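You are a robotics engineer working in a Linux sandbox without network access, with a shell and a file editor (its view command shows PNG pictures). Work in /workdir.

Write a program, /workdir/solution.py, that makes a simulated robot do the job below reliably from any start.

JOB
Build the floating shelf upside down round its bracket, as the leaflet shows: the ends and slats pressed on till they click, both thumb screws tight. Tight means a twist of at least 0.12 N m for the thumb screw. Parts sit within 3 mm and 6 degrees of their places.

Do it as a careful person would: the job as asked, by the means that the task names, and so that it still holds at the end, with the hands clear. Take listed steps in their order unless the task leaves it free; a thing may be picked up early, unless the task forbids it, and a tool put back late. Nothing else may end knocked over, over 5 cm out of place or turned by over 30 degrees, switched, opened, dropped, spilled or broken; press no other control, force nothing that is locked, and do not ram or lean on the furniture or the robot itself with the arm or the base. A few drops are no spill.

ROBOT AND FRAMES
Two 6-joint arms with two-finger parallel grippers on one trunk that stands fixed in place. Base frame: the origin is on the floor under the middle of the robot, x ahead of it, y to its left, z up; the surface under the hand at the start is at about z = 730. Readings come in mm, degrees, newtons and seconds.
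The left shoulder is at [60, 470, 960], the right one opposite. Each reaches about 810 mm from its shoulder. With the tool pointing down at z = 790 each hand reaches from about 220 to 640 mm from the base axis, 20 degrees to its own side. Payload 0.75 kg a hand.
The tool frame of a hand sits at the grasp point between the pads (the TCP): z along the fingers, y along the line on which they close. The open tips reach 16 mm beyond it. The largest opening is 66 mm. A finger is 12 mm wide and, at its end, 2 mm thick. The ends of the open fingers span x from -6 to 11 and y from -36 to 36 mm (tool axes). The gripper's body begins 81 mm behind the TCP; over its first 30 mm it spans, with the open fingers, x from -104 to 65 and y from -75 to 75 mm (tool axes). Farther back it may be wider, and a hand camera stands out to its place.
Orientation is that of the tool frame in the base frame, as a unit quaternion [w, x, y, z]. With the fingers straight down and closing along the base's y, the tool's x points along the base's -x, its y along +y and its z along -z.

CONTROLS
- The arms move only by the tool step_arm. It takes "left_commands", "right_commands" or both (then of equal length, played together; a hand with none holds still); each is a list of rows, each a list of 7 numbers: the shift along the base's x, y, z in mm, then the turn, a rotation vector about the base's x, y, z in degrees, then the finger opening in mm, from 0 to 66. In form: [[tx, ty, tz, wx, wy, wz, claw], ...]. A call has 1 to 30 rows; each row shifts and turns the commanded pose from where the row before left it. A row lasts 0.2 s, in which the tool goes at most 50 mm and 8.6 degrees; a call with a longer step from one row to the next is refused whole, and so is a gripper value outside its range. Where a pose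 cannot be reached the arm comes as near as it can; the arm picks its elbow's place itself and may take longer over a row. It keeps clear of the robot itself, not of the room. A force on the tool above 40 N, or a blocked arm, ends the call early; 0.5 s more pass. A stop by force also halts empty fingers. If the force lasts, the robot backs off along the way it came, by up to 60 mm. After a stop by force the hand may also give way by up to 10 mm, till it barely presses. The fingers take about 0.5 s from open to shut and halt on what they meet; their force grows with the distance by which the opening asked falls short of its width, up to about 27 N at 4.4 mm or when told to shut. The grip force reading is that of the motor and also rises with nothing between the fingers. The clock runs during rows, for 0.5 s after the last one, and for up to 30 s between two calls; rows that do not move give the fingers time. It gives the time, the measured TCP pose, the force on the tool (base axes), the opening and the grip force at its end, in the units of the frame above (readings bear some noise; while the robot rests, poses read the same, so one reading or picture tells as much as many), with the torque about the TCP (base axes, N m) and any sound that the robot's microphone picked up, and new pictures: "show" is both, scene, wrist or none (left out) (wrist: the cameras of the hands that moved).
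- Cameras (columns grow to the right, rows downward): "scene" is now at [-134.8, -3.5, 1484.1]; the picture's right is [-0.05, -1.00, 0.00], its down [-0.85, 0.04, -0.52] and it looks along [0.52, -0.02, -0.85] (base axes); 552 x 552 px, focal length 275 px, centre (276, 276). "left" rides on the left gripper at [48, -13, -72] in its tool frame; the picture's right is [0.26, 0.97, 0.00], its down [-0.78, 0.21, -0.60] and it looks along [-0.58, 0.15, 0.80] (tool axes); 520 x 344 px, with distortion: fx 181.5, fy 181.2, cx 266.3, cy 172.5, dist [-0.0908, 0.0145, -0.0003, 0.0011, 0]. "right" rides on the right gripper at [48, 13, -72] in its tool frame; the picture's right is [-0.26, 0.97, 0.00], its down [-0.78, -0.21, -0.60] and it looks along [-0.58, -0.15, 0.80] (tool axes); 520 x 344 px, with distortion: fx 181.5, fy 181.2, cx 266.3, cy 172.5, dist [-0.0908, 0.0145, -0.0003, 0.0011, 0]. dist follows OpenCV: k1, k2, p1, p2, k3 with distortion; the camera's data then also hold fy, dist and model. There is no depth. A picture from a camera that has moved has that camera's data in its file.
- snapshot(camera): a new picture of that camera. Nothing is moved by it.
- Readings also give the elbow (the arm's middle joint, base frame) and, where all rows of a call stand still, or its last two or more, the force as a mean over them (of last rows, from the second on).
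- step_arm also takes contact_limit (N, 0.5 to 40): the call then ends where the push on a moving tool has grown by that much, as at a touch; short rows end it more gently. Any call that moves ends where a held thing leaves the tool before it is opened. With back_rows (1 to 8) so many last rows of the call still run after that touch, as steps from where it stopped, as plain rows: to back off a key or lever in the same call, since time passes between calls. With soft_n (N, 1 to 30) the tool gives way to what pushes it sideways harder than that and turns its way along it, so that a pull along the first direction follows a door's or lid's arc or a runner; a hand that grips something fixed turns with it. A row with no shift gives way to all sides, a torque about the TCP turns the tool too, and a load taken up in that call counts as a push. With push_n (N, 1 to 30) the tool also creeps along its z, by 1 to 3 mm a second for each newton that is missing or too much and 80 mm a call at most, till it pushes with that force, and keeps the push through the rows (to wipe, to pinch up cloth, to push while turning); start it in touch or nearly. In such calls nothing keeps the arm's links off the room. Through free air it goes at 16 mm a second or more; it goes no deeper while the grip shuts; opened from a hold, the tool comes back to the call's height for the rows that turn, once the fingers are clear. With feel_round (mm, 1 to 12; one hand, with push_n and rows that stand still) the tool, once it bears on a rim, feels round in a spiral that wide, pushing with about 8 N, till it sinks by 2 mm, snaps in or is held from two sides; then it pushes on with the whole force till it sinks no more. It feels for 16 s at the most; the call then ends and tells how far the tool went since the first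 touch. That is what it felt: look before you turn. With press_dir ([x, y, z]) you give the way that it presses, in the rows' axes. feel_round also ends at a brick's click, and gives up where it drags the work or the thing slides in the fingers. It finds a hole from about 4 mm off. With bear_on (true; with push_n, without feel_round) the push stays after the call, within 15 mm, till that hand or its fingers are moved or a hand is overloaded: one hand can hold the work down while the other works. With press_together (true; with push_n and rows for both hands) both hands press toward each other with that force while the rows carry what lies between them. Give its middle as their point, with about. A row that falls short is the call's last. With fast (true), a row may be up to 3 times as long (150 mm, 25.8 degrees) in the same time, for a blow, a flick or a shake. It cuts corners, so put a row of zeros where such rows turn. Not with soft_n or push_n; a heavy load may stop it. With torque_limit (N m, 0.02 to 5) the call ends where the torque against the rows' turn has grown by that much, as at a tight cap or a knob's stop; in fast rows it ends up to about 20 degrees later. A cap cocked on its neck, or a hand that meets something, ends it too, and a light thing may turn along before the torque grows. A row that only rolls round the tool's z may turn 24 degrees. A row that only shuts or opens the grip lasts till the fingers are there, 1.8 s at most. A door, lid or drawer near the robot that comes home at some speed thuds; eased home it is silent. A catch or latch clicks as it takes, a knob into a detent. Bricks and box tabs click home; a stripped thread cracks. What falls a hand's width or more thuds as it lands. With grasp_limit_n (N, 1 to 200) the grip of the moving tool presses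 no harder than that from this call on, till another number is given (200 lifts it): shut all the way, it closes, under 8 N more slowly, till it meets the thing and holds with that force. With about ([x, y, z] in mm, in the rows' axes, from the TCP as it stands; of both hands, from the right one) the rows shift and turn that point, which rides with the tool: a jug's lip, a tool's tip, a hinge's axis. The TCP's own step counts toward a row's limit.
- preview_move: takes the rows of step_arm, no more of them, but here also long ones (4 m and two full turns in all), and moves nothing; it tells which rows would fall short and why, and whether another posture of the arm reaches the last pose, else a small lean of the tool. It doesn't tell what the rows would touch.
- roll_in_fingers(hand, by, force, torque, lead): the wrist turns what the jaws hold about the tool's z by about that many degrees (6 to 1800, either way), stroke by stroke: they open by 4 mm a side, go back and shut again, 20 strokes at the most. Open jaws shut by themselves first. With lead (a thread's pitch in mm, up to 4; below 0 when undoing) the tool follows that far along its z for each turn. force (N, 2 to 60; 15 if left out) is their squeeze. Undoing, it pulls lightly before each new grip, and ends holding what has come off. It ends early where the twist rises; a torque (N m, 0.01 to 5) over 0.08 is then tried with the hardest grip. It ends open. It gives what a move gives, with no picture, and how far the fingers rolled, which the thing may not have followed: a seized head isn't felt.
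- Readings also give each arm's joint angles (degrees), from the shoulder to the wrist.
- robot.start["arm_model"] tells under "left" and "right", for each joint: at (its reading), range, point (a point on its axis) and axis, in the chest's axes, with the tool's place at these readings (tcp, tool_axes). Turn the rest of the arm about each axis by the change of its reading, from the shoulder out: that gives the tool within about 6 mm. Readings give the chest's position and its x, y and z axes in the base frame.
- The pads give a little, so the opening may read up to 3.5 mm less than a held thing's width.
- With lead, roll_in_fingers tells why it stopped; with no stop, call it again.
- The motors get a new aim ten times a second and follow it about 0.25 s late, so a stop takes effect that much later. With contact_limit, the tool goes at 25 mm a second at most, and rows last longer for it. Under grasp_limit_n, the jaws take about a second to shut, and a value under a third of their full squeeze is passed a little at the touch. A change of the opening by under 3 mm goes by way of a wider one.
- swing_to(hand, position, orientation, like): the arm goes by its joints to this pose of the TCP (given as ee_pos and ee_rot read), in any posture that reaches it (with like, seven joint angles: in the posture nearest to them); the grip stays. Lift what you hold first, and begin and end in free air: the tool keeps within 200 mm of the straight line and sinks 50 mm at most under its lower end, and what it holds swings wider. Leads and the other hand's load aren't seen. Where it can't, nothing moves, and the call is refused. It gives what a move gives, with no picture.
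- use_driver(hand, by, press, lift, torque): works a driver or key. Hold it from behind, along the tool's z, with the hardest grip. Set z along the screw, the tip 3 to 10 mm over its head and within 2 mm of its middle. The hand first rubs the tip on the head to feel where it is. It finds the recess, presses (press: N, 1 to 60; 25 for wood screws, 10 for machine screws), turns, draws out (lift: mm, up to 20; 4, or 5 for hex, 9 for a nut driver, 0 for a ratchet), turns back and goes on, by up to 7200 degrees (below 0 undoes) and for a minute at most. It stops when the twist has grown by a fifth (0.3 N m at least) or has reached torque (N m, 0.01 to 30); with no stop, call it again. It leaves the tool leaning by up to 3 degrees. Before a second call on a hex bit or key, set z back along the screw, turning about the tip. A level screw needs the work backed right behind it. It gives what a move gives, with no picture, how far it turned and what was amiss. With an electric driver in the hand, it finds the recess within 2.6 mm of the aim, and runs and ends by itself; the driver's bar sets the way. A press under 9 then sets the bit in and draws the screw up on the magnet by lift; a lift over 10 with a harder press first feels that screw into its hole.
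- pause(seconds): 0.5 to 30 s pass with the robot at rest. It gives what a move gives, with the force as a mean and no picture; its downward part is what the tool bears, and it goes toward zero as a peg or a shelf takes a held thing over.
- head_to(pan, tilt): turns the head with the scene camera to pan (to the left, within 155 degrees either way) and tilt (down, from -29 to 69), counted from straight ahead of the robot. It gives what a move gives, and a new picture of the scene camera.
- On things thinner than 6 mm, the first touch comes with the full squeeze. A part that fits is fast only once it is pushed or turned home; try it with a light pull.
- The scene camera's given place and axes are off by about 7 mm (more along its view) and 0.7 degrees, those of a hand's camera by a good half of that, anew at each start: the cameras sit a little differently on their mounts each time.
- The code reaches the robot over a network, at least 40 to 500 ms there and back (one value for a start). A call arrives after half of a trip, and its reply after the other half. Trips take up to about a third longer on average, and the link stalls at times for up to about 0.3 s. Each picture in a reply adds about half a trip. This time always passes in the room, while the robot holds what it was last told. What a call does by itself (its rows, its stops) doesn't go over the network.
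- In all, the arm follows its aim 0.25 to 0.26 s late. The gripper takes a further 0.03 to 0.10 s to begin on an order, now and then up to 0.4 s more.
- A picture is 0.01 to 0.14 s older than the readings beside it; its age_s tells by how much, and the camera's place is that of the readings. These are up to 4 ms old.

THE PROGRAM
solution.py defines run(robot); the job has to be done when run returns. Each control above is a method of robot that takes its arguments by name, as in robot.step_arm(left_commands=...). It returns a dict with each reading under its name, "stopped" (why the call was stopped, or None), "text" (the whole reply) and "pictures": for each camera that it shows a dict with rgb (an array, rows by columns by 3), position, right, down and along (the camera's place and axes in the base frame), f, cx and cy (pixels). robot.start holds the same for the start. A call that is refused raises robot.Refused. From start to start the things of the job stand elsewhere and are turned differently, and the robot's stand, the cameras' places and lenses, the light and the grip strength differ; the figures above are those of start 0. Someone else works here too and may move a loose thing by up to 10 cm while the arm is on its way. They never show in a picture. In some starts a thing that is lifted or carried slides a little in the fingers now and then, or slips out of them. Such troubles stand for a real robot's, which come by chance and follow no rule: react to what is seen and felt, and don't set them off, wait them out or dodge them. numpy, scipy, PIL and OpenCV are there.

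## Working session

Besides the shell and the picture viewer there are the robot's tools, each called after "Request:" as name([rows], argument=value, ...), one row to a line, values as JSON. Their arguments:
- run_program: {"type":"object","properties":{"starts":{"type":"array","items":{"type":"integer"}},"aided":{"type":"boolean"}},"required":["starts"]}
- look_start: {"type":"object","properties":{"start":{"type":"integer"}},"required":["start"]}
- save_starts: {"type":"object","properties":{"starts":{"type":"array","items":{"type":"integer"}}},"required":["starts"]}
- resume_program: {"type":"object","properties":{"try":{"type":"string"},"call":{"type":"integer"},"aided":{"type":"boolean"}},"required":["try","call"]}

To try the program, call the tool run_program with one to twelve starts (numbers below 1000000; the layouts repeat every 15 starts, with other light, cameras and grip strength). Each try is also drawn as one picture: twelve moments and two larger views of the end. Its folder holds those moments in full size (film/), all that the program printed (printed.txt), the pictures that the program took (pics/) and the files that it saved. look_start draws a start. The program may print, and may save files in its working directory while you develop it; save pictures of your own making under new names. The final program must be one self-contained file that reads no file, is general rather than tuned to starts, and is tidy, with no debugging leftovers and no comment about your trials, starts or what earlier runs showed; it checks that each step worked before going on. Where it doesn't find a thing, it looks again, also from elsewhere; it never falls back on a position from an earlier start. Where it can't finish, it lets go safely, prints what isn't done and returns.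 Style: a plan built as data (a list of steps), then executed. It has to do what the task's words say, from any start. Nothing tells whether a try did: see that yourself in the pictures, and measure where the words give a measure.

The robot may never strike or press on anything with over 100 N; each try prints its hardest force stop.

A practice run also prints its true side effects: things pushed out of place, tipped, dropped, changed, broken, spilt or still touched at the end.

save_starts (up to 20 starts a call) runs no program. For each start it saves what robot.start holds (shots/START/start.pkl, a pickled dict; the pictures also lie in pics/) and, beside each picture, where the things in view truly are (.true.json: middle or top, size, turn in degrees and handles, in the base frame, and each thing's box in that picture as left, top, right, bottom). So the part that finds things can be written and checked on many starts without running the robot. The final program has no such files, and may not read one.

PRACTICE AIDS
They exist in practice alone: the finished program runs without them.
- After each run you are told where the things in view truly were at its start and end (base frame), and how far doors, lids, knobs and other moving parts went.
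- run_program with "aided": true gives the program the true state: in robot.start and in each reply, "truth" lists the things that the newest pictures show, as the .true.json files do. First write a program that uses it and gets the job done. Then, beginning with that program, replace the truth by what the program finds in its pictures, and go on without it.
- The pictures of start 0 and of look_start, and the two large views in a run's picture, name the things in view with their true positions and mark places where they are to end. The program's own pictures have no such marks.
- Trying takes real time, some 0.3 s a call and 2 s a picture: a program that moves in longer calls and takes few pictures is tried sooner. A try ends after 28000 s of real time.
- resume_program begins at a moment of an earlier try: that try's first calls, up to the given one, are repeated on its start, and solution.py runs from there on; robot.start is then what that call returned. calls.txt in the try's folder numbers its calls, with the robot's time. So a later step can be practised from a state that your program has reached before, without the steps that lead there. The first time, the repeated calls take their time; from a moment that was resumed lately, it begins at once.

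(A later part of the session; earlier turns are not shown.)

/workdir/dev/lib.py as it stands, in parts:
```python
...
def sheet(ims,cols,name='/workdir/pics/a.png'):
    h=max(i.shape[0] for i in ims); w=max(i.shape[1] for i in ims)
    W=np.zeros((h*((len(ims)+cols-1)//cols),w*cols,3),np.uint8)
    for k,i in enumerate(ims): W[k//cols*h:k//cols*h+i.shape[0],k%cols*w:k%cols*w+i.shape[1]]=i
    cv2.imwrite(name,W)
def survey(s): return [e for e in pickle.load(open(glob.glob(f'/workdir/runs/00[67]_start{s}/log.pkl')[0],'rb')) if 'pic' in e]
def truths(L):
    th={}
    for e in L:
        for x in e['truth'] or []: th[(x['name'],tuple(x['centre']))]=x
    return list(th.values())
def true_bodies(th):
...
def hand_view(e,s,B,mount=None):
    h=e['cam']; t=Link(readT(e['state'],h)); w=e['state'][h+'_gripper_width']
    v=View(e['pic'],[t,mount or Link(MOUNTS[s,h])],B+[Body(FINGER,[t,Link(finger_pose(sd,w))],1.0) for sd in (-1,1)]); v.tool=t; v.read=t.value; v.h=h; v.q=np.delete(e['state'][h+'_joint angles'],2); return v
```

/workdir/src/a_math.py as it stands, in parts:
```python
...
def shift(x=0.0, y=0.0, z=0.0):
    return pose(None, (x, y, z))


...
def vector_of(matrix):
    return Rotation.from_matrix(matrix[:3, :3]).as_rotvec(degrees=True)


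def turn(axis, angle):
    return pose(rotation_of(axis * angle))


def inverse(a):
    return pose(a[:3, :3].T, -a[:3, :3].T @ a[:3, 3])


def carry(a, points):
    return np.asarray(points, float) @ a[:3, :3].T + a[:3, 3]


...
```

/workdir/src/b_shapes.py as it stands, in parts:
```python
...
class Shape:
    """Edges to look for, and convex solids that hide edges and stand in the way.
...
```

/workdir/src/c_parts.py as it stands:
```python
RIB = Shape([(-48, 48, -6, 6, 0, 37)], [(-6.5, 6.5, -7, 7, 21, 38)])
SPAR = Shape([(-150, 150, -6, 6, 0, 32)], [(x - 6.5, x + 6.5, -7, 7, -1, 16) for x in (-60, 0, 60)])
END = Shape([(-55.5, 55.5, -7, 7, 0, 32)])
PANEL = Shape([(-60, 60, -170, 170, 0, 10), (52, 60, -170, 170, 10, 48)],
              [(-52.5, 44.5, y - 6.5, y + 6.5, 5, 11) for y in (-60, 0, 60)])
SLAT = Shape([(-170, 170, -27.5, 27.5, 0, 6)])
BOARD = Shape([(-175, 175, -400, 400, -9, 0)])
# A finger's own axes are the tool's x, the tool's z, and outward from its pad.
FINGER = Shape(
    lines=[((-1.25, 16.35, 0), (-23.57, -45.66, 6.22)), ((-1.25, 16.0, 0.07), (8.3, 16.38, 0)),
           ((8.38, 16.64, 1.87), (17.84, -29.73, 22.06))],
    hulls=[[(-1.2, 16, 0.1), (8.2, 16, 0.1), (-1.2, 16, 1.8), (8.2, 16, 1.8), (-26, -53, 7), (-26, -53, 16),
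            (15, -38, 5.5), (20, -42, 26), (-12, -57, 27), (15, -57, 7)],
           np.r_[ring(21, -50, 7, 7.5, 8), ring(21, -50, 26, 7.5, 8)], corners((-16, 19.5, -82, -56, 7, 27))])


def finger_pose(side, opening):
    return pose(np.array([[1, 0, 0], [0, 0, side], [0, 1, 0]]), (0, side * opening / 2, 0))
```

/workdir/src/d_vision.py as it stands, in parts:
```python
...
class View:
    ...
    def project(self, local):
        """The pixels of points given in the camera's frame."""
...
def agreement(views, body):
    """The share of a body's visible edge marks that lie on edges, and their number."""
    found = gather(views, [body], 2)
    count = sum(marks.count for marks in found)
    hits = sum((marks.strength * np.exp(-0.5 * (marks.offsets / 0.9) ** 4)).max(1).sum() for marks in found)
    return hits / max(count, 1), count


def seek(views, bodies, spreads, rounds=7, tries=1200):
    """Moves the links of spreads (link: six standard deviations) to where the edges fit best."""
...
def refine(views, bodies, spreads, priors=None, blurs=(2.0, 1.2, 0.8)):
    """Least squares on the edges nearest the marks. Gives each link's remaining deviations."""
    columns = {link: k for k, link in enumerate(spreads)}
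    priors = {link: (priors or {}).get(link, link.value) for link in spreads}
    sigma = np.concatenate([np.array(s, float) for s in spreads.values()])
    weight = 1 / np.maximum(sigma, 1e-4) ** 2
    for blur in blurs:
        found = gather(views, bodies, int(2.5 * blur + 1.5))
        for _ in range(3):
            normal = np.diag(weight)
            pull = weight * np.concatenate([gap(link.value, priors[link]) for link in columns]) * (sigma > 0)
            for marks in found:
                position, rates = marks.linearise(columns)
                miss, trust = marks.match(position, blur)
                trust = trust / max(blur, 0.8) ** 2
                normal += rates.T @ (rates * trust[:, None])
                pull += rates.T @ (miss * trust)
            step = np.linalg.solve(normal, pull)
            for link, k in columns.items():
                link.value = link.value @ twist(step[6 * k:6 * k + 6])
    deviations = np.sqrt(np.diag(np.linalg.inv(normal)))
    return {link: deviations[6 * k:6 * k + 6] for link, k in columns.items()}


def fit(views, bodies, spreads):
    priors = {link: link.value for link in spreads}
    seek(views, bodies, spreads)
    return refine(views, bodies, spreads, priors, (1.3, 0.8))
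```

View /workdir/pics/a.png

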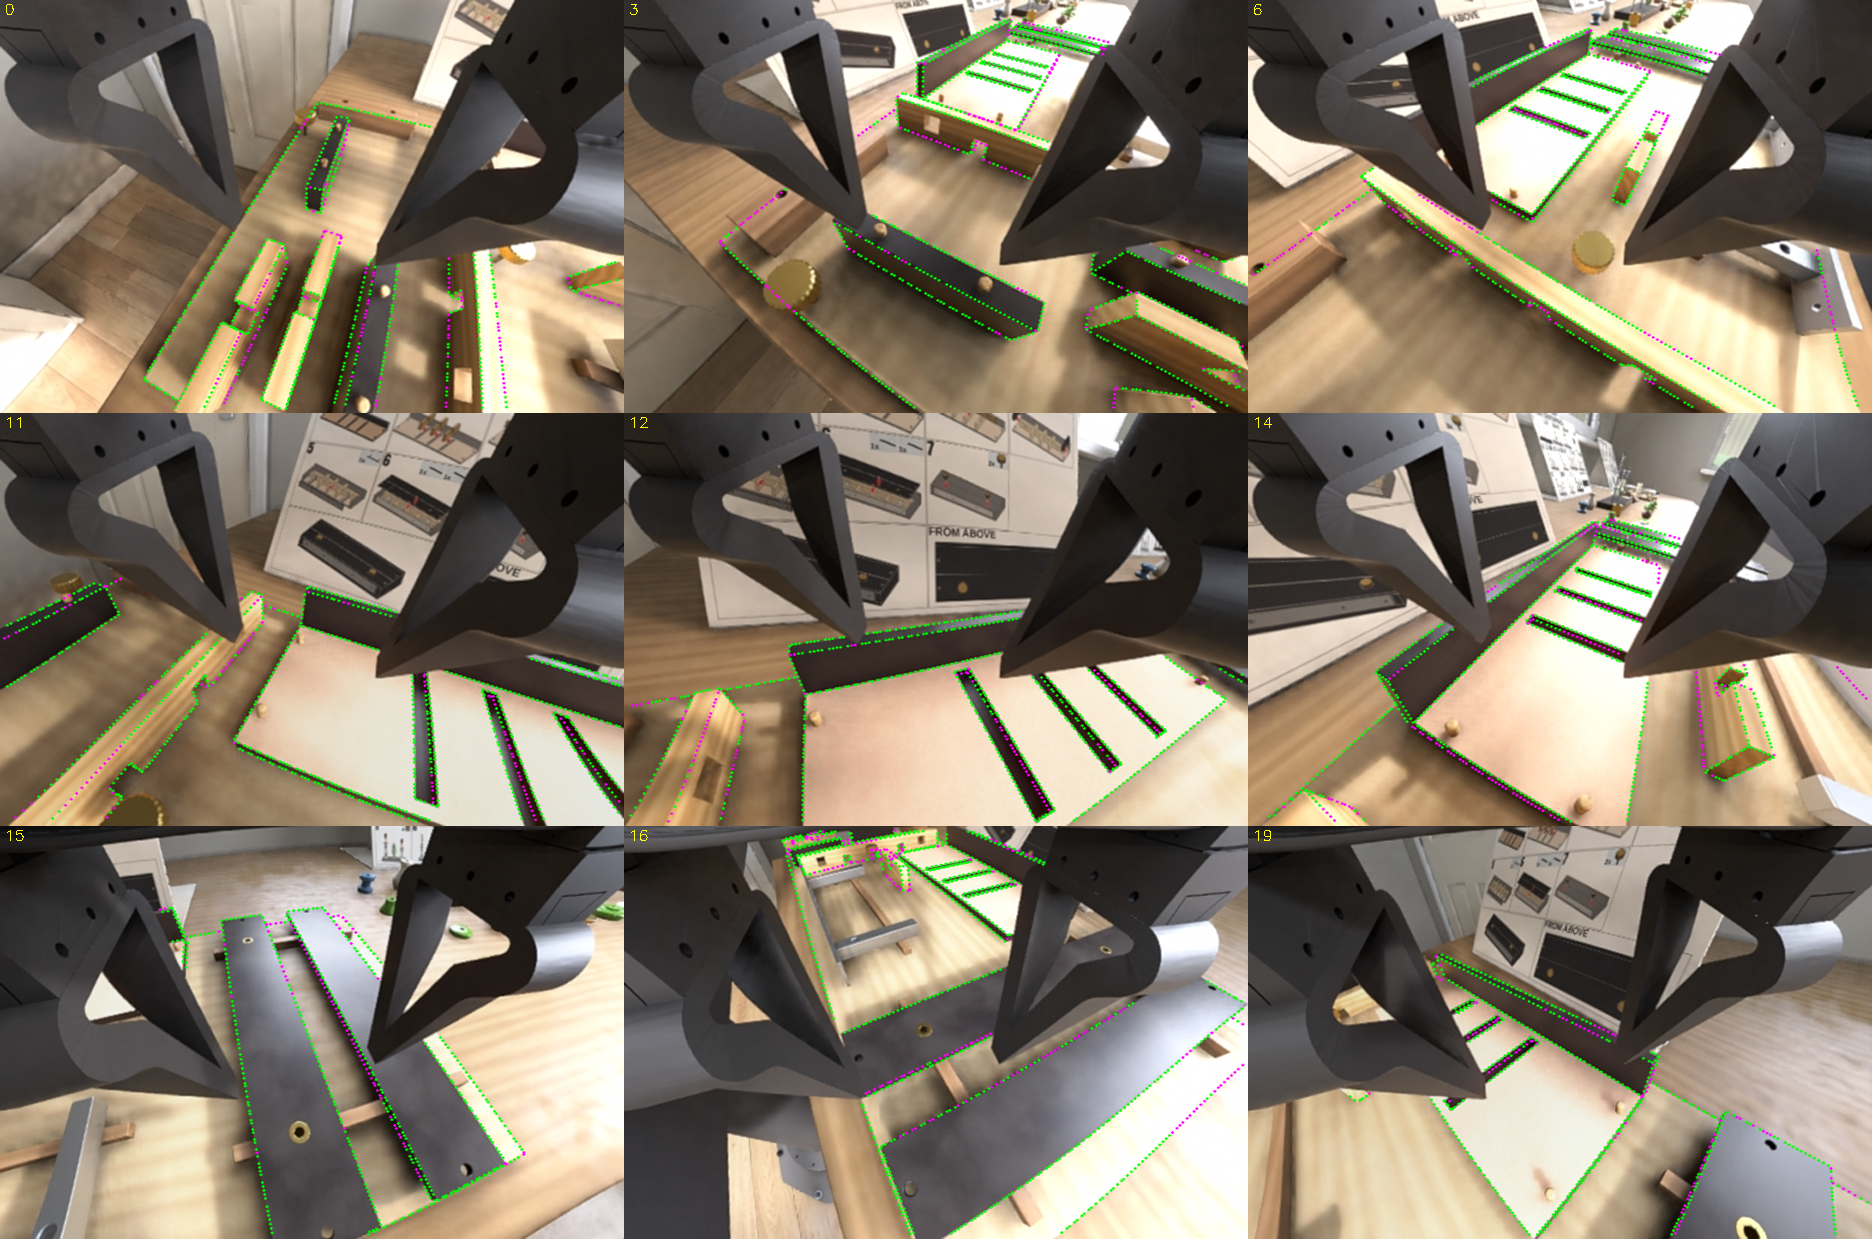

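```bash
cd /workdir; cat >> dev/lib.py <<'EOF'
def ortho(v,T,ur,vr,s=4,grid=10,gamma=1,text=''):
    U,W=np.meshgrid(np.arange(ur[0],ur[1],1/s),np.arange(vr[1],vr[0],-1/s)); P=carry(inverse(v.pose)@T,np.stack([U,W,0*U],-1))
    uv=v.project(P).astype(np.float32); uv[P[...,2]<10]=-9
    im=cv2.remap(np.ascontiguousarray(v.rgb[...,::-1]),uv,None,cv2.INTER_CUBIC); im=(255*(im/255.)**gamma).astype(np.uint8)
    for u in range(int(np.ceil(ur[0]/grid))*grid,int(ur[1]),grid):
        x=int(round((u-ur[0])*s)); im[::3,x]=(255,0,0) ; 
        if u%(2*grid)==0: cv2.putText(im,str(u),(x+1,im.shape[0]-3),0,.35,(0,0,255))
    for w in range(int(np.ceil(vr[0]/grid))*grid+0,int(vr[1]),grid):
        y=min(int(round((vr[1]-w)*s)),im.shape[0]-1); im[y,::3]=(255,0,0)
        if w%(2*grid)==0: cv2.putText(im,str(w),(1,y-1),0,.35,(0,0,255))
    cv2.putText(im,str(text),(30,12),0,.45,(0,255,255))
    return im
EOF
cat > dev/geo2.py <<'EOF'
exec(open('/workdir/dev/lib.py').read())
L=[e for e in pickle.load(open('runs/004_start1/log.pkl','rb')) if 'pic' in e and e['cam']!='scene' and e['tag']!='leaf']
B=true_bodies(truths(survey(1)))
V=[hand_view(e,1,B) for e in L]
for v,p in zip(V,pickle.load(open('dev/p004.pkl','rb'))): v.tool.value=p
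SIDE=turn(X,90)
pn=shift(524,50,749)
sheet([ortho(V[14],pn,(-65,60),(110,180),5,text='panel'),ortho(V[12],pn,(-65,60),(20,90),5),ortho(V[19],pn,(-65,60),(-180,-110),5),
 ortho(V[7],shift(425,259,739)@SIDE,(-155,-30),(-10,45),5,text='spar'),ortho(V[7],shift(425,259,739)@SIDE,(30,155),(-10,45),5),ortho(V[3],shift(425,271,739)@SIDE,(30,155),(-10,45),5),
 ortho(V[1],shift(324,362,739)@SIDE,(-62,62),(-10,50),5,text='rib'),ortho(V[8],shift(415,118,776)@turn(Z,90),(-62,62),(-25,25),5),ortho(V[9],shift(409,118,739)@turn(Z,-90)@SIDE,(-62,62),(-10,50),5),
 ortho(V[1],shift(318,329,771),(-62,62),(-25,25),5,text='end',gamma=.7),ortho(V[4],shift(465,395,739)@turn(Z,2)@SIDE,(-62,62),(-10,50),5,gamma=.7),ortho(V[3],shift(465,395,739)@turn(Z,2)@SIDE,(-62,62),(-10,50),5,gamma=.7),
 ortho(V[15],shift(425,-198,757),(-175,-50),(-35,35),5,text='slat',gamma=.7),ortho(V[17],shift(425,-198,757),(60,185),(-35,35),5,gamma=.7),ortho(V[16],shift(425,-288,757),(-175,-50),(-35,35),5,gamma=.7)],3)
EOF
python3 dev/geo2.py
```

```text
(no output)
```

View /workdir/pics/a.png

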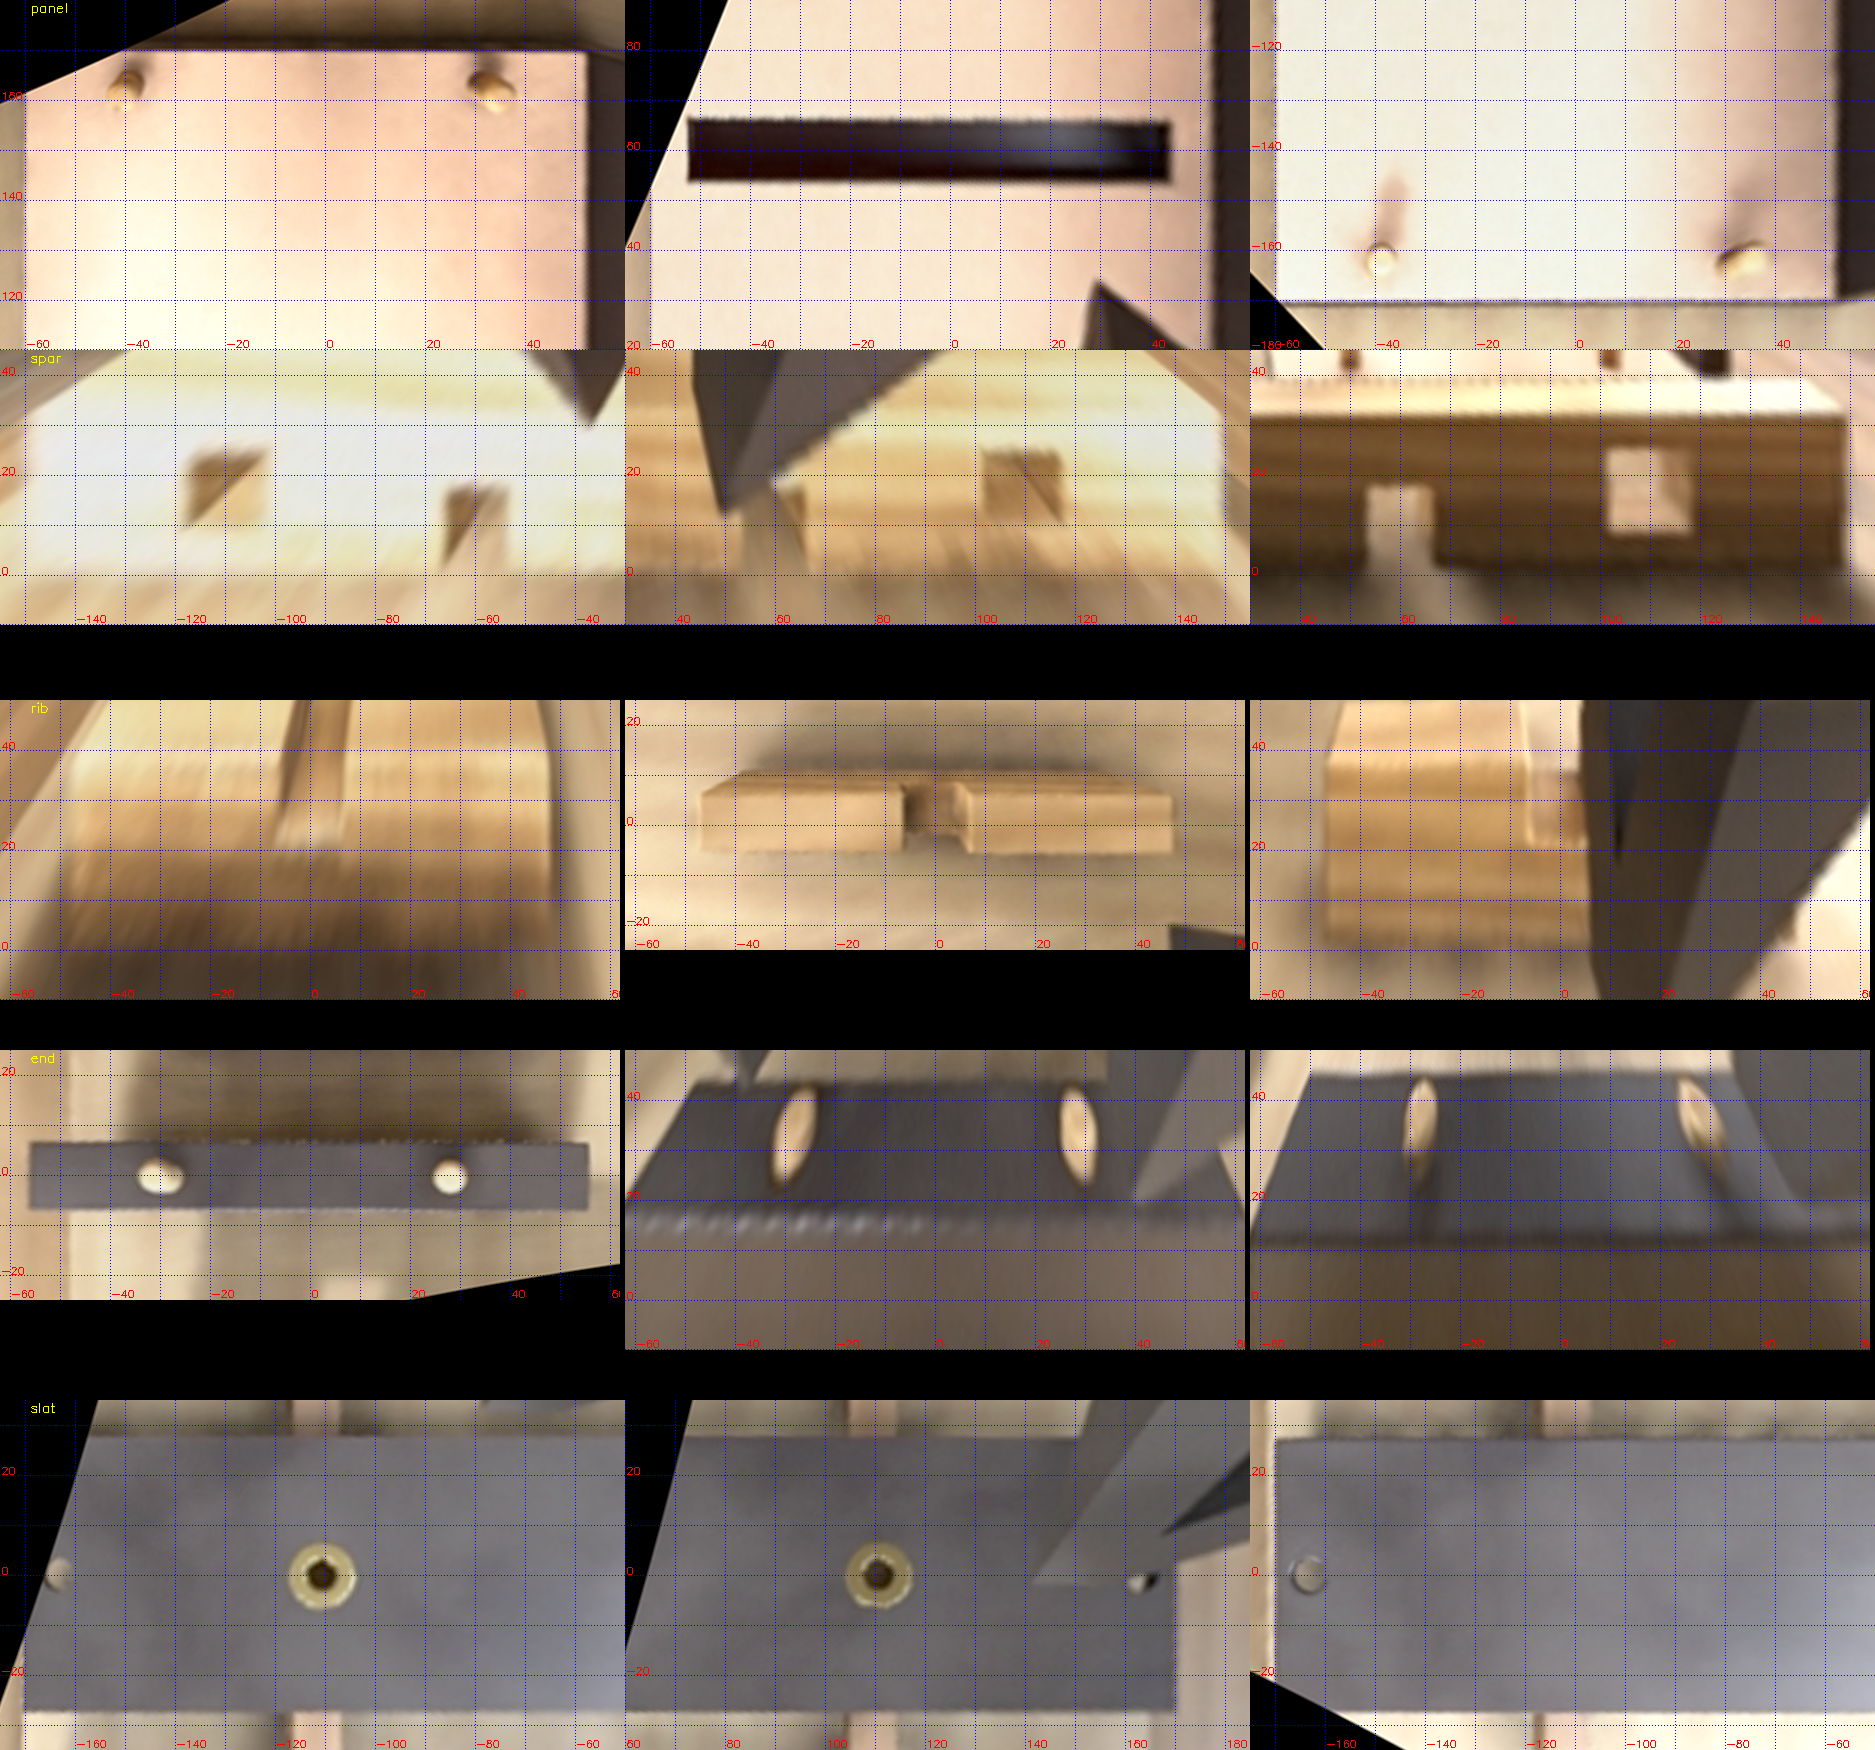

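```bash
cd /workdir; head -7 dev/geo2.py > dev/geo3.py; cat >> dev/geo3.py <<'EOF'
Ls=survey(1); S=[hand_view(e,1,B) for e in Ls if e['cam']!='scene']
for v in S: seek([v],B,{v.tool:[4,4,4,2.5,2.5,2.5]}); fit([v],B,{v.tool:[2,2,2,1,1,1]})
br=shift(323,50,739); bd=shift(425,50,739)
sheet([ortho(V[10],shift(z=24)@br,(-62,62),(90,160),5,text='bracket z24'),ortho(V[18],shift(z=24)@br,(-62,62),(-160,-90),5),ortho(V[9],shift(z=24)@br,(-62,62),(90,160),5),
 ortho(V[18],shift(y=-118)@br@SIDE,(-62,62),(-10,45),5,text='side y-118'),ortho(V[16],shift(y=-118)@br@SIDE,(-62,62),(-10,45),5),ortho(V[10],shift(y=118)@br@SIDE,(-62,62),(-10,45),5),
 ortho(V[6],shift(x=-46)@br@turn(Z,90)@SIDE,(50,174),(-10,45),5,text='plate'),ortho(V[18],shift(x=-46)@br@turn(Z,90)@SIDE,(-174,-50),(-10,45),5),ortho(S[15],shift(z=31)@br@turn(Z,90),(-160,160),(-60,60),1.94,20,text='z31'),
 ortho(V[5],shift(z=24)@bd@turn(Z,90),(240,400),(-190,-110),3.9,text='block z24 (y,-x)'),ortho(S[3],shift(z=24)@bd@turn(Z,90),(200,410),(-190,-110),2.97),ortho(S[12],shift(z=12)@bd@turn(Z,90),(-400,-180),(40,140),2.8,text='rail z12'),
 ortho(V[3],shift(513,439,739)@SIDE,(-30,30),(-10,45),6,text='screw'),ortho(V[0],shift(513,439,739)@turn(Z,90)@SIDE,(-30,30),(-10,45),6),ortho(V[7],shift(414,232,770),(-30,30),(-25,25),6)],3)
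EOF
python3 dev/geo3.py
```

```text
(no output)
```

View /workdir/pics/a.png

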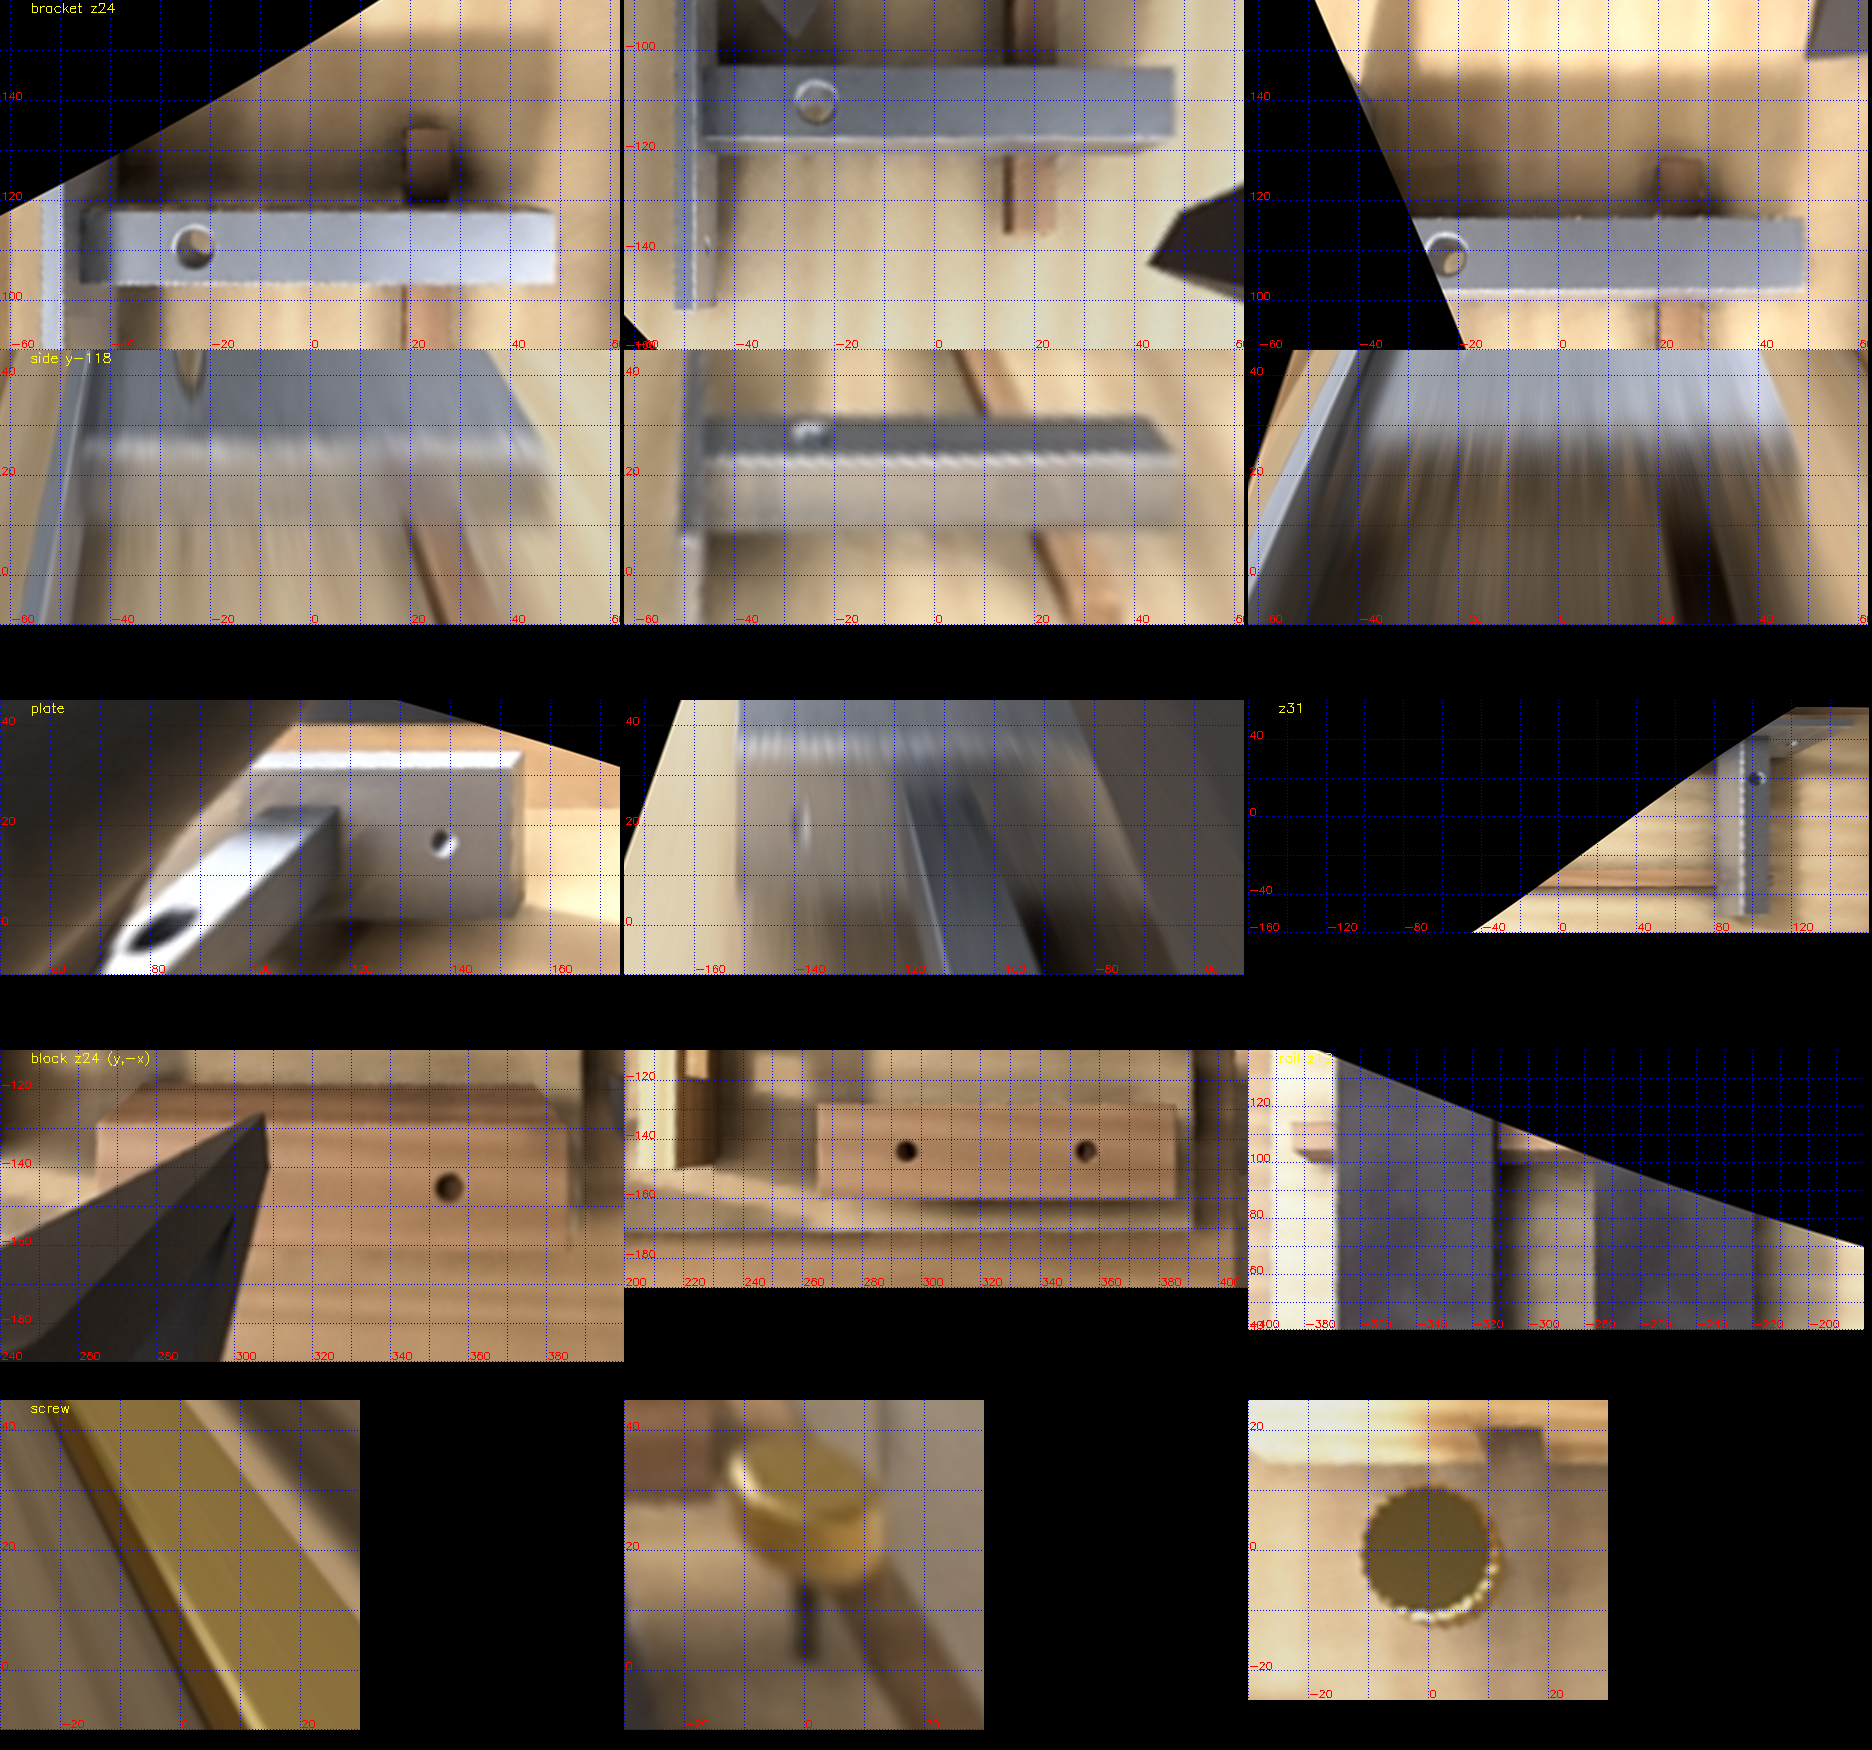

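```bash
cd /workdir; python3 - <<'EOF'
s=open('src/c_parts.py').read()
i=s.index("# A finger's own")
s='''# ---------------------------------------------------------------- the parts
# Each part's origin is the middle of its foot, with x along its length and z up. The panel,
# the bracket and the board have y along their length and x away from the robot.

TABLE_Z, BOARD_Z = 730.0, 739.0
GROOVES, DOWELS, ARMS = (-60, 0, 60), (-163, 163), (-110, 110)

BOARD = Shape([(-175, 175, -400, 400, -9, 0), (128, 160, 265, 385, 0, 24), (-82, -72, -130, 130, 0, 8.5),
               (-115, -105, -388, -198, 0, 12), (105, 115, -388, -198, 0, 12)],
              holes=[(144, 295, 24, 3.5), (144, 355, 24, 3.5)])
PANEL = Shape([(-60, 60, -170, 170, 0, 10), (52, 60, -170, 170, 10, 48)],
              [(-52.4, 44.4, y - 6.35, y + 6.35, 5, 11) for y in GROOVES],
              pins=[(x, y, 3, 10, 16) for x in (-39, 31) for y in DOWELS])
RIB = Shape([(-48, 48, -6, 6, 0, 37)], [(-6.5, 6.5, -7, 7, 21, 38)])
SPAR = Shape([(-150, 150, -6, 6, 0, 32)], [(x - 6.6, x + 6.6, -7, 7, -1, 17.7) for x in GROOVES]
             + [(x - 8.4, x + 8.4, -7, 7, 8.2, 25) for x in ARMS])
END = Shape([(-55.6, 55.6, -7, 7, 0, 32)], pins=[(x, 0, 3, 32, 36.5) for x in (-28, 28)])
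BRACKET = Shape([(-50, -46, -152, 152, 0, 31)] + [(-46, 50, y - 7.5, y + 7.5, 8.5, 23.5) for y in ARMS],
                holes=[(-23.5, y, 23.5, 4.2) for y in ARMS])
SLAT = Shape([(-170, 170, -27.5, 27.5, 0, 6)], holes=[(x, 0, 6, 3.3) for x in DOWELS])
DRILLED = Shape([(-170, 170, -27.5, 27.5, 0, 6)],
                holes=[(x, 0, 6, 3.3) for x in DOWELS] + [(x, 0, 6, r) for x in ARMS for r in (3, 6.5)])
SCREW = Shape(pins=[(0, 0, 2.5, 0, 20), (0, 0, 11.2, 20, 31)])

'''+s[i:]
open('src/c_parts.py','w').write(s)
s=open('src/d_vision.py').read()
s=s.replace("Gives each link's remaining deviations.","Gives each link's remaining covariance.").replace('''    deviations = np.sqrt(np.diag(np.linalg.inv(normal)))
    return {link: deviations[6 * k:6 * k + 6] for link, k in columns.items()}''','''    covariance = np.linalg.inv(normal)
    return {link: covariance[6 * k:6 * k + 6, 6 * k:6 * k + 6] for link, k in columns.items()}''')
open('src/d_vision.py','w').write(s)
EOF
cat > dev/kin1.py <<'EOF'
exec(open('/workdir/dev/lib.py').read())
out={}
for s in map(int,sys.argv[2:]):
    L=survey(s); B=true_bodies(truths(L)); V=[hand_view(e,s,B) for e in L if e['cam']!='scene']
    for v in V: seek([v],B,{v.tool:[4,4,4,2.5,2.5,2.5]}); fit([v],B,{v.tool:[2,2,2,1,1,1]})
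    sp={b.chain[0]:[.4,.4,0,0,0,.3] for b in B if b.name not in('BOARD','PANEL')}; sp.update({v.tool:[6,6,6,3,3,3] for v in V})
    C=refine(V,B,sp,blurs=(1.2,.8))
    out[s]=[dict(h=v.h,q=v.q,read=v.read,true=v.tool.value,C=C[v.tool],ag=np.mean([agreement([v],b)[0] for b in B if b.name in('BOARD','PANEL')])) for v in V]
pickle.dump(out,open(sys.argv[1],'wb'))
EOF
export OMP_NUM_THREADS=1 OPENBLAS_NUM_THREADS=1; time (python3 dev/kin1.py dev/k_a.pkl 0 1 2 3 4 5 6 7 & python3 dev/kin1.py dev/k_b.pkl 8 9 10 11 12 13 14; wait)
cat > dev/kin2.py <<'EOF'
exec(open('/workdir/dev/lib.py').read())
D={**pickle.load(open('dev/k_a.pkl','rb')),**pickle.load(open('dev/k_b.pkl','rb'))}
for s in (0,):
  for d in D[s]: print(d['h'][0],d['q'].round(0),np.r_[d['true'][:3,3]-d['read'][:3,3],vector_of(d['true']@inverse(d['read']))],gap(d['read'],d['true']),np.sqrt(np.diag(d['C']))[[0,2,3]])
for s in D:
    for h in ('left','right'):
        G=np.array([gap(d['read'],d['true']) for d in D[s] if d['h']==h]); print(s,h[0],np.median(G,0).round(1),G.std(0).round(1),end=' | ')
    print()
EOF
python3 dev/kin2.py
```

```text
l [ 41.   7. 115.   6.  66.  28.] [-1.33  1.36  1.98 -1.11  1.52  2.25] [ 1.86  1.1  -1.7   1.72  1.29 -1.99] [0.15 0.23 0.08]
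l [27. 18. 99.  5. 72. 25.] [-0.84  0.76  2.18 -1.46  1.19  2.06] [ 1.19  0.75 -2.01  1.78  1.18 -1.79] [0.23 0.17 0.05]
l [27. 43. 56.  4. 90. 17.] [-0.26  1.    2.4  -1.52  1.    1.48] [ 0.83  0.91 -2.31  1.9   0.71 -1.19] [0.35 0.12 0.04]
l [20. 50. 42.  1. 88. 10.] [-0.71  1.26  2.49 -1.75  0.57  1.34] [ 0.93  1.09 -2.49  1.83  0.24 -1.33] [0.41 0.25 0.07]
l [32. 53. 35.  1. 87. -3.] [-0.54  1.96  1.73 -1.71  1.21  1.14] [ 1.41  1.28 -1.88  1.99  0.01 -1.31] [0.4  0.17 0.07]
l [32. 53. 35.  1. 87. -3.] [-0.09  1.95  1.38 -1.68  1.27  1.02] [ 1.06  1.53 -1.49  2.01  0.07 -1.2 ] [0.34 0.15 0.07]
l [32. 53. 35.  1. 87. -3.] [ 0.04  1.75  1.56 -1.52  1.34  1.14] [ 0.83  1.43 -1.66  1.91  0.21 -1.32] [0.3  0.15 0.06]
l [47. 52. 40.  2. 80. -4.] [ 1.28  2.39  1.18 -1.15  1.96  1.31] [ 0.82  2.5  -1.36  2.04  0.35 -1.61] [0.17 0.07 0.03]
l [ 57.  53.  38.  -1.  99. -13.] [ 0.03  2.58  1.34 -0.61  1.88  1.17] [ 2.6   0.9  -0.93  2.14  0.06 -0.82] [0.13 0.14 0.05]
l [ 42.  31.  88.  -6.  71. -41.] [-1.52  2.05  0.88 -0.86  1.38  2.24] [ 2.3  -1.37 -0.4   1.84 -0.83 -1.9 ] [0.07 0.08 0.03]
l [ 26.  21. 103.  10.  58.  80.] [ 0.05  1.48  2.27 -1.44  1.03  2.4 ] [-0.93  0.77 -2.43  0.21  1.82 -2.35] [0.17 0.09 0.05]
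r [44. 18. 99.  5. 72. 22.] [-2.78  4.45  1.64  2.07  0.32 -0.94] [ 1.37  5.14 -1.38 -2.18 -0.4   0.56] [0.14 0.15 0.04]
r [21. 27. 86.  4. 77. 20.] [-1.08  1.59  0.31  1.95 -0.62 -0.68] [ 1.11  1.6  -0.1  -2.04 -0.63  0.32] [0.33 0.12 0.05]
r [32. 51. 39.  1. 90. 12.] [-2.23  1.58  1.52  2.14 -0.05 -0.32] [ 1.59  2.27 -1.45 -2.   -0.78  0.28] [0.35 0.1  0.05]
r [44. 53. 35.  2. 88. -6.] [-3.35  2.36  2.6   2.07  0.2  -0.14] [ 0.17  4.14 -2.53 -1.48 -1.46  0.21] [0.18 0.08 0.04]
r [44. 53. 36.  2. 87. -6.] [-3.52  2.82  2.81  2.11  0.35 -0.2 ] [-0.11  4.56 -2.72 -1.6  -1.39  0.3 ] [0.27 0.09 0.05]
r [44. 53. 35.  2. 87. -6.] [-3.35  2.95  2.81  1.95  0.35 -0.21] [-0.32  4.53 -2.69 -1.5  -1.28  0.3 ] [0.3  0.1  0.05]
r [ 59.  46.  55.  -2.  91. -21.] [-4.74  4.4   2.54  1.85  0.92 -0.49] [-2.92  5.55 -2.99 -1.31 -1.66  0.17] [0.14 0.14 0.04]
r [22. 26. 96. 10. 63. 67.] [ 0.03  1.36  1.1   1.77 -0.67 -1.22] [ 1.19  0.88 -0.93 -1.84  0.94  0.9 ] [0.16 0.08 0.05]
0 l [ 1.1  1.1 -1.7  1.9  0.2 -1.3] [0.9 0.9 0.6 0.5 0.7 0.4] | 0 r [ 0.6  4.3 -2.  -1.7 -1.   0.3] [1.4 1.6 1.  0.3 0.8 0.2] | 
1 l [ 0.3 -1.2 -1.4  1.6 -1.2 -4.3] [1.3 1.1 0.3 0.4 0.7 0.3] | 1 r [ 1.5 -2.8 -0.5  0.5  1.3  2.1] [1.6 0.7 0.7 0.5 0.4 0.1] | 
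2 l [ 0.2 -2.1 -1.6  0.4 -1.6  1.6] [1.4 1.  0.8 0.7 0.6 0.1] | 2 r [ 1.5 -0.8 -4.2 -3.7 -0.1  3.7] [0.8 1.5 0.8 0.8 1.7 0.3] | 
3 l [ 0.1  2.2 -0.8  0.5  0.6 -0.9] [1.2 0.8 1.  0.3 0.3 0.1] | 3 r [ 0.8  1.2 -2.8 -1.3 -0.5  1.4] [0.9 1.  0.5 0.2 0.6 0.2] | 
4 l [-0.9 -2.3 -0.  -1.7 -1.9  3.1] [1.4 1.3 0.8 0.9 0.6 0.2] | 4 r [ 0.8 -1.8  0.1  1.3  1.1  0.1] [1.  0.3 0.6 0.5 0.8 0.1] | 
5 l [ 1.6  1.4 -3.3  4.1 -0.8 -0.8] [0.9 1.8 1.2 0.8 1.8 0.7] | 5 r [ 0.1 -0.  -1.3 -0.7 -0.1 -1.1] [0.4 0.7 0.2 0.1 0.3 0.1] | 
6 l [-0.4 -3.4 -1.6 -1.4 -1.2 -0.8] [1.8 1.4 0.7 0.7 0.6 0.2] | 6 r [ 0.1  1.2 -2.  -1.3 -0.3  3.8] [0.5 0.7 0.7 0.1 0.6 0.2] | 
7 l [ 0.1  1.3  0.2 -2.9  1.1  2.4] [1.3 1.4 1.  0.6 1.5 0.3] | 7 r [ 2.2 -0.9 -1.5 -1.1  1.  -2.2] [1.1 0.5 0.4 0.6 0.3 0.2] | 
8 l [-0.4 -4.1 -1.9 -1.  -1.3  0.8] [2.1 2.1 1.1 0.8 0.6 0.3] | 8 r [ 3.6 -2.4 -3.8 -4.7  1.5  1.2] [2.5 2.1 0.9 1.3 1.6 0.5] | 
9 l [ 0.8 -2.3 -0.7  0.7 -1.3 -1.3] [1.2 1.1 0.8 0.5 0.6 0.1] | 9 r [ 0.1  1.4 -1.2 -1.7 -0.6  2.4] [0.6 1.  0.4 0.2 0.7 0.3] | 
10 l [-0.7 -2.  -0.2 -1.8 -0.9 -0.5] [1.1 1.  0.6 0.7 0.7 0.3] | 10 r [-1.   4.2 -3.6 -0.5 -1.7  3.5] [2.1 1.2 1.4 0.6 0.5 0.1] | 
11 l [ 0.9  3.  -1.6 -0.9  1.5 -1.5] [2.1 1.2 0.7 0.5 0.6 0.2] | 11 r [ 3.3 -6.  -1.5 -1.3  2.4 -4.1] [3.1 1.7 0.6 1.2 0.3 0.2] | 
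12 l [ 1.8  2.3 -1.2 -0.4  1.5 -2.1] [2.  1.2 0.9 0.7 0.5 0.1] | 12 r [ 2.3 -3.1 -0.2 -0.   2.1 -0.4] [2.2 1.1 1.3 0.8 0.4 0.1] | 
13 l [ 0.2 -4.6 -3.7  1.1 -2.6 -4.7] [2.6 1.5 1.3 0.9 1.1 0.1] | 13 r [ 0.3  1.6 -2.1 -2.3 -0.8  1.9] [0.9 1.4 0.7 0.3 1.1 0.3] | 
14 l [-0.7 -0.4 -1.1 -1.  -0.3  3.3] [0.7 0.5 0.5 0.4 0.4 0.2] | 14 r [-0.2  1.4 -0.7 -1.4 -0.8 -2.1] [0.7 0.8 0.7 0.3 0.7 0.3] | 
real	1m33.945s
user	2m31.872s
sys	0m19.054s
```

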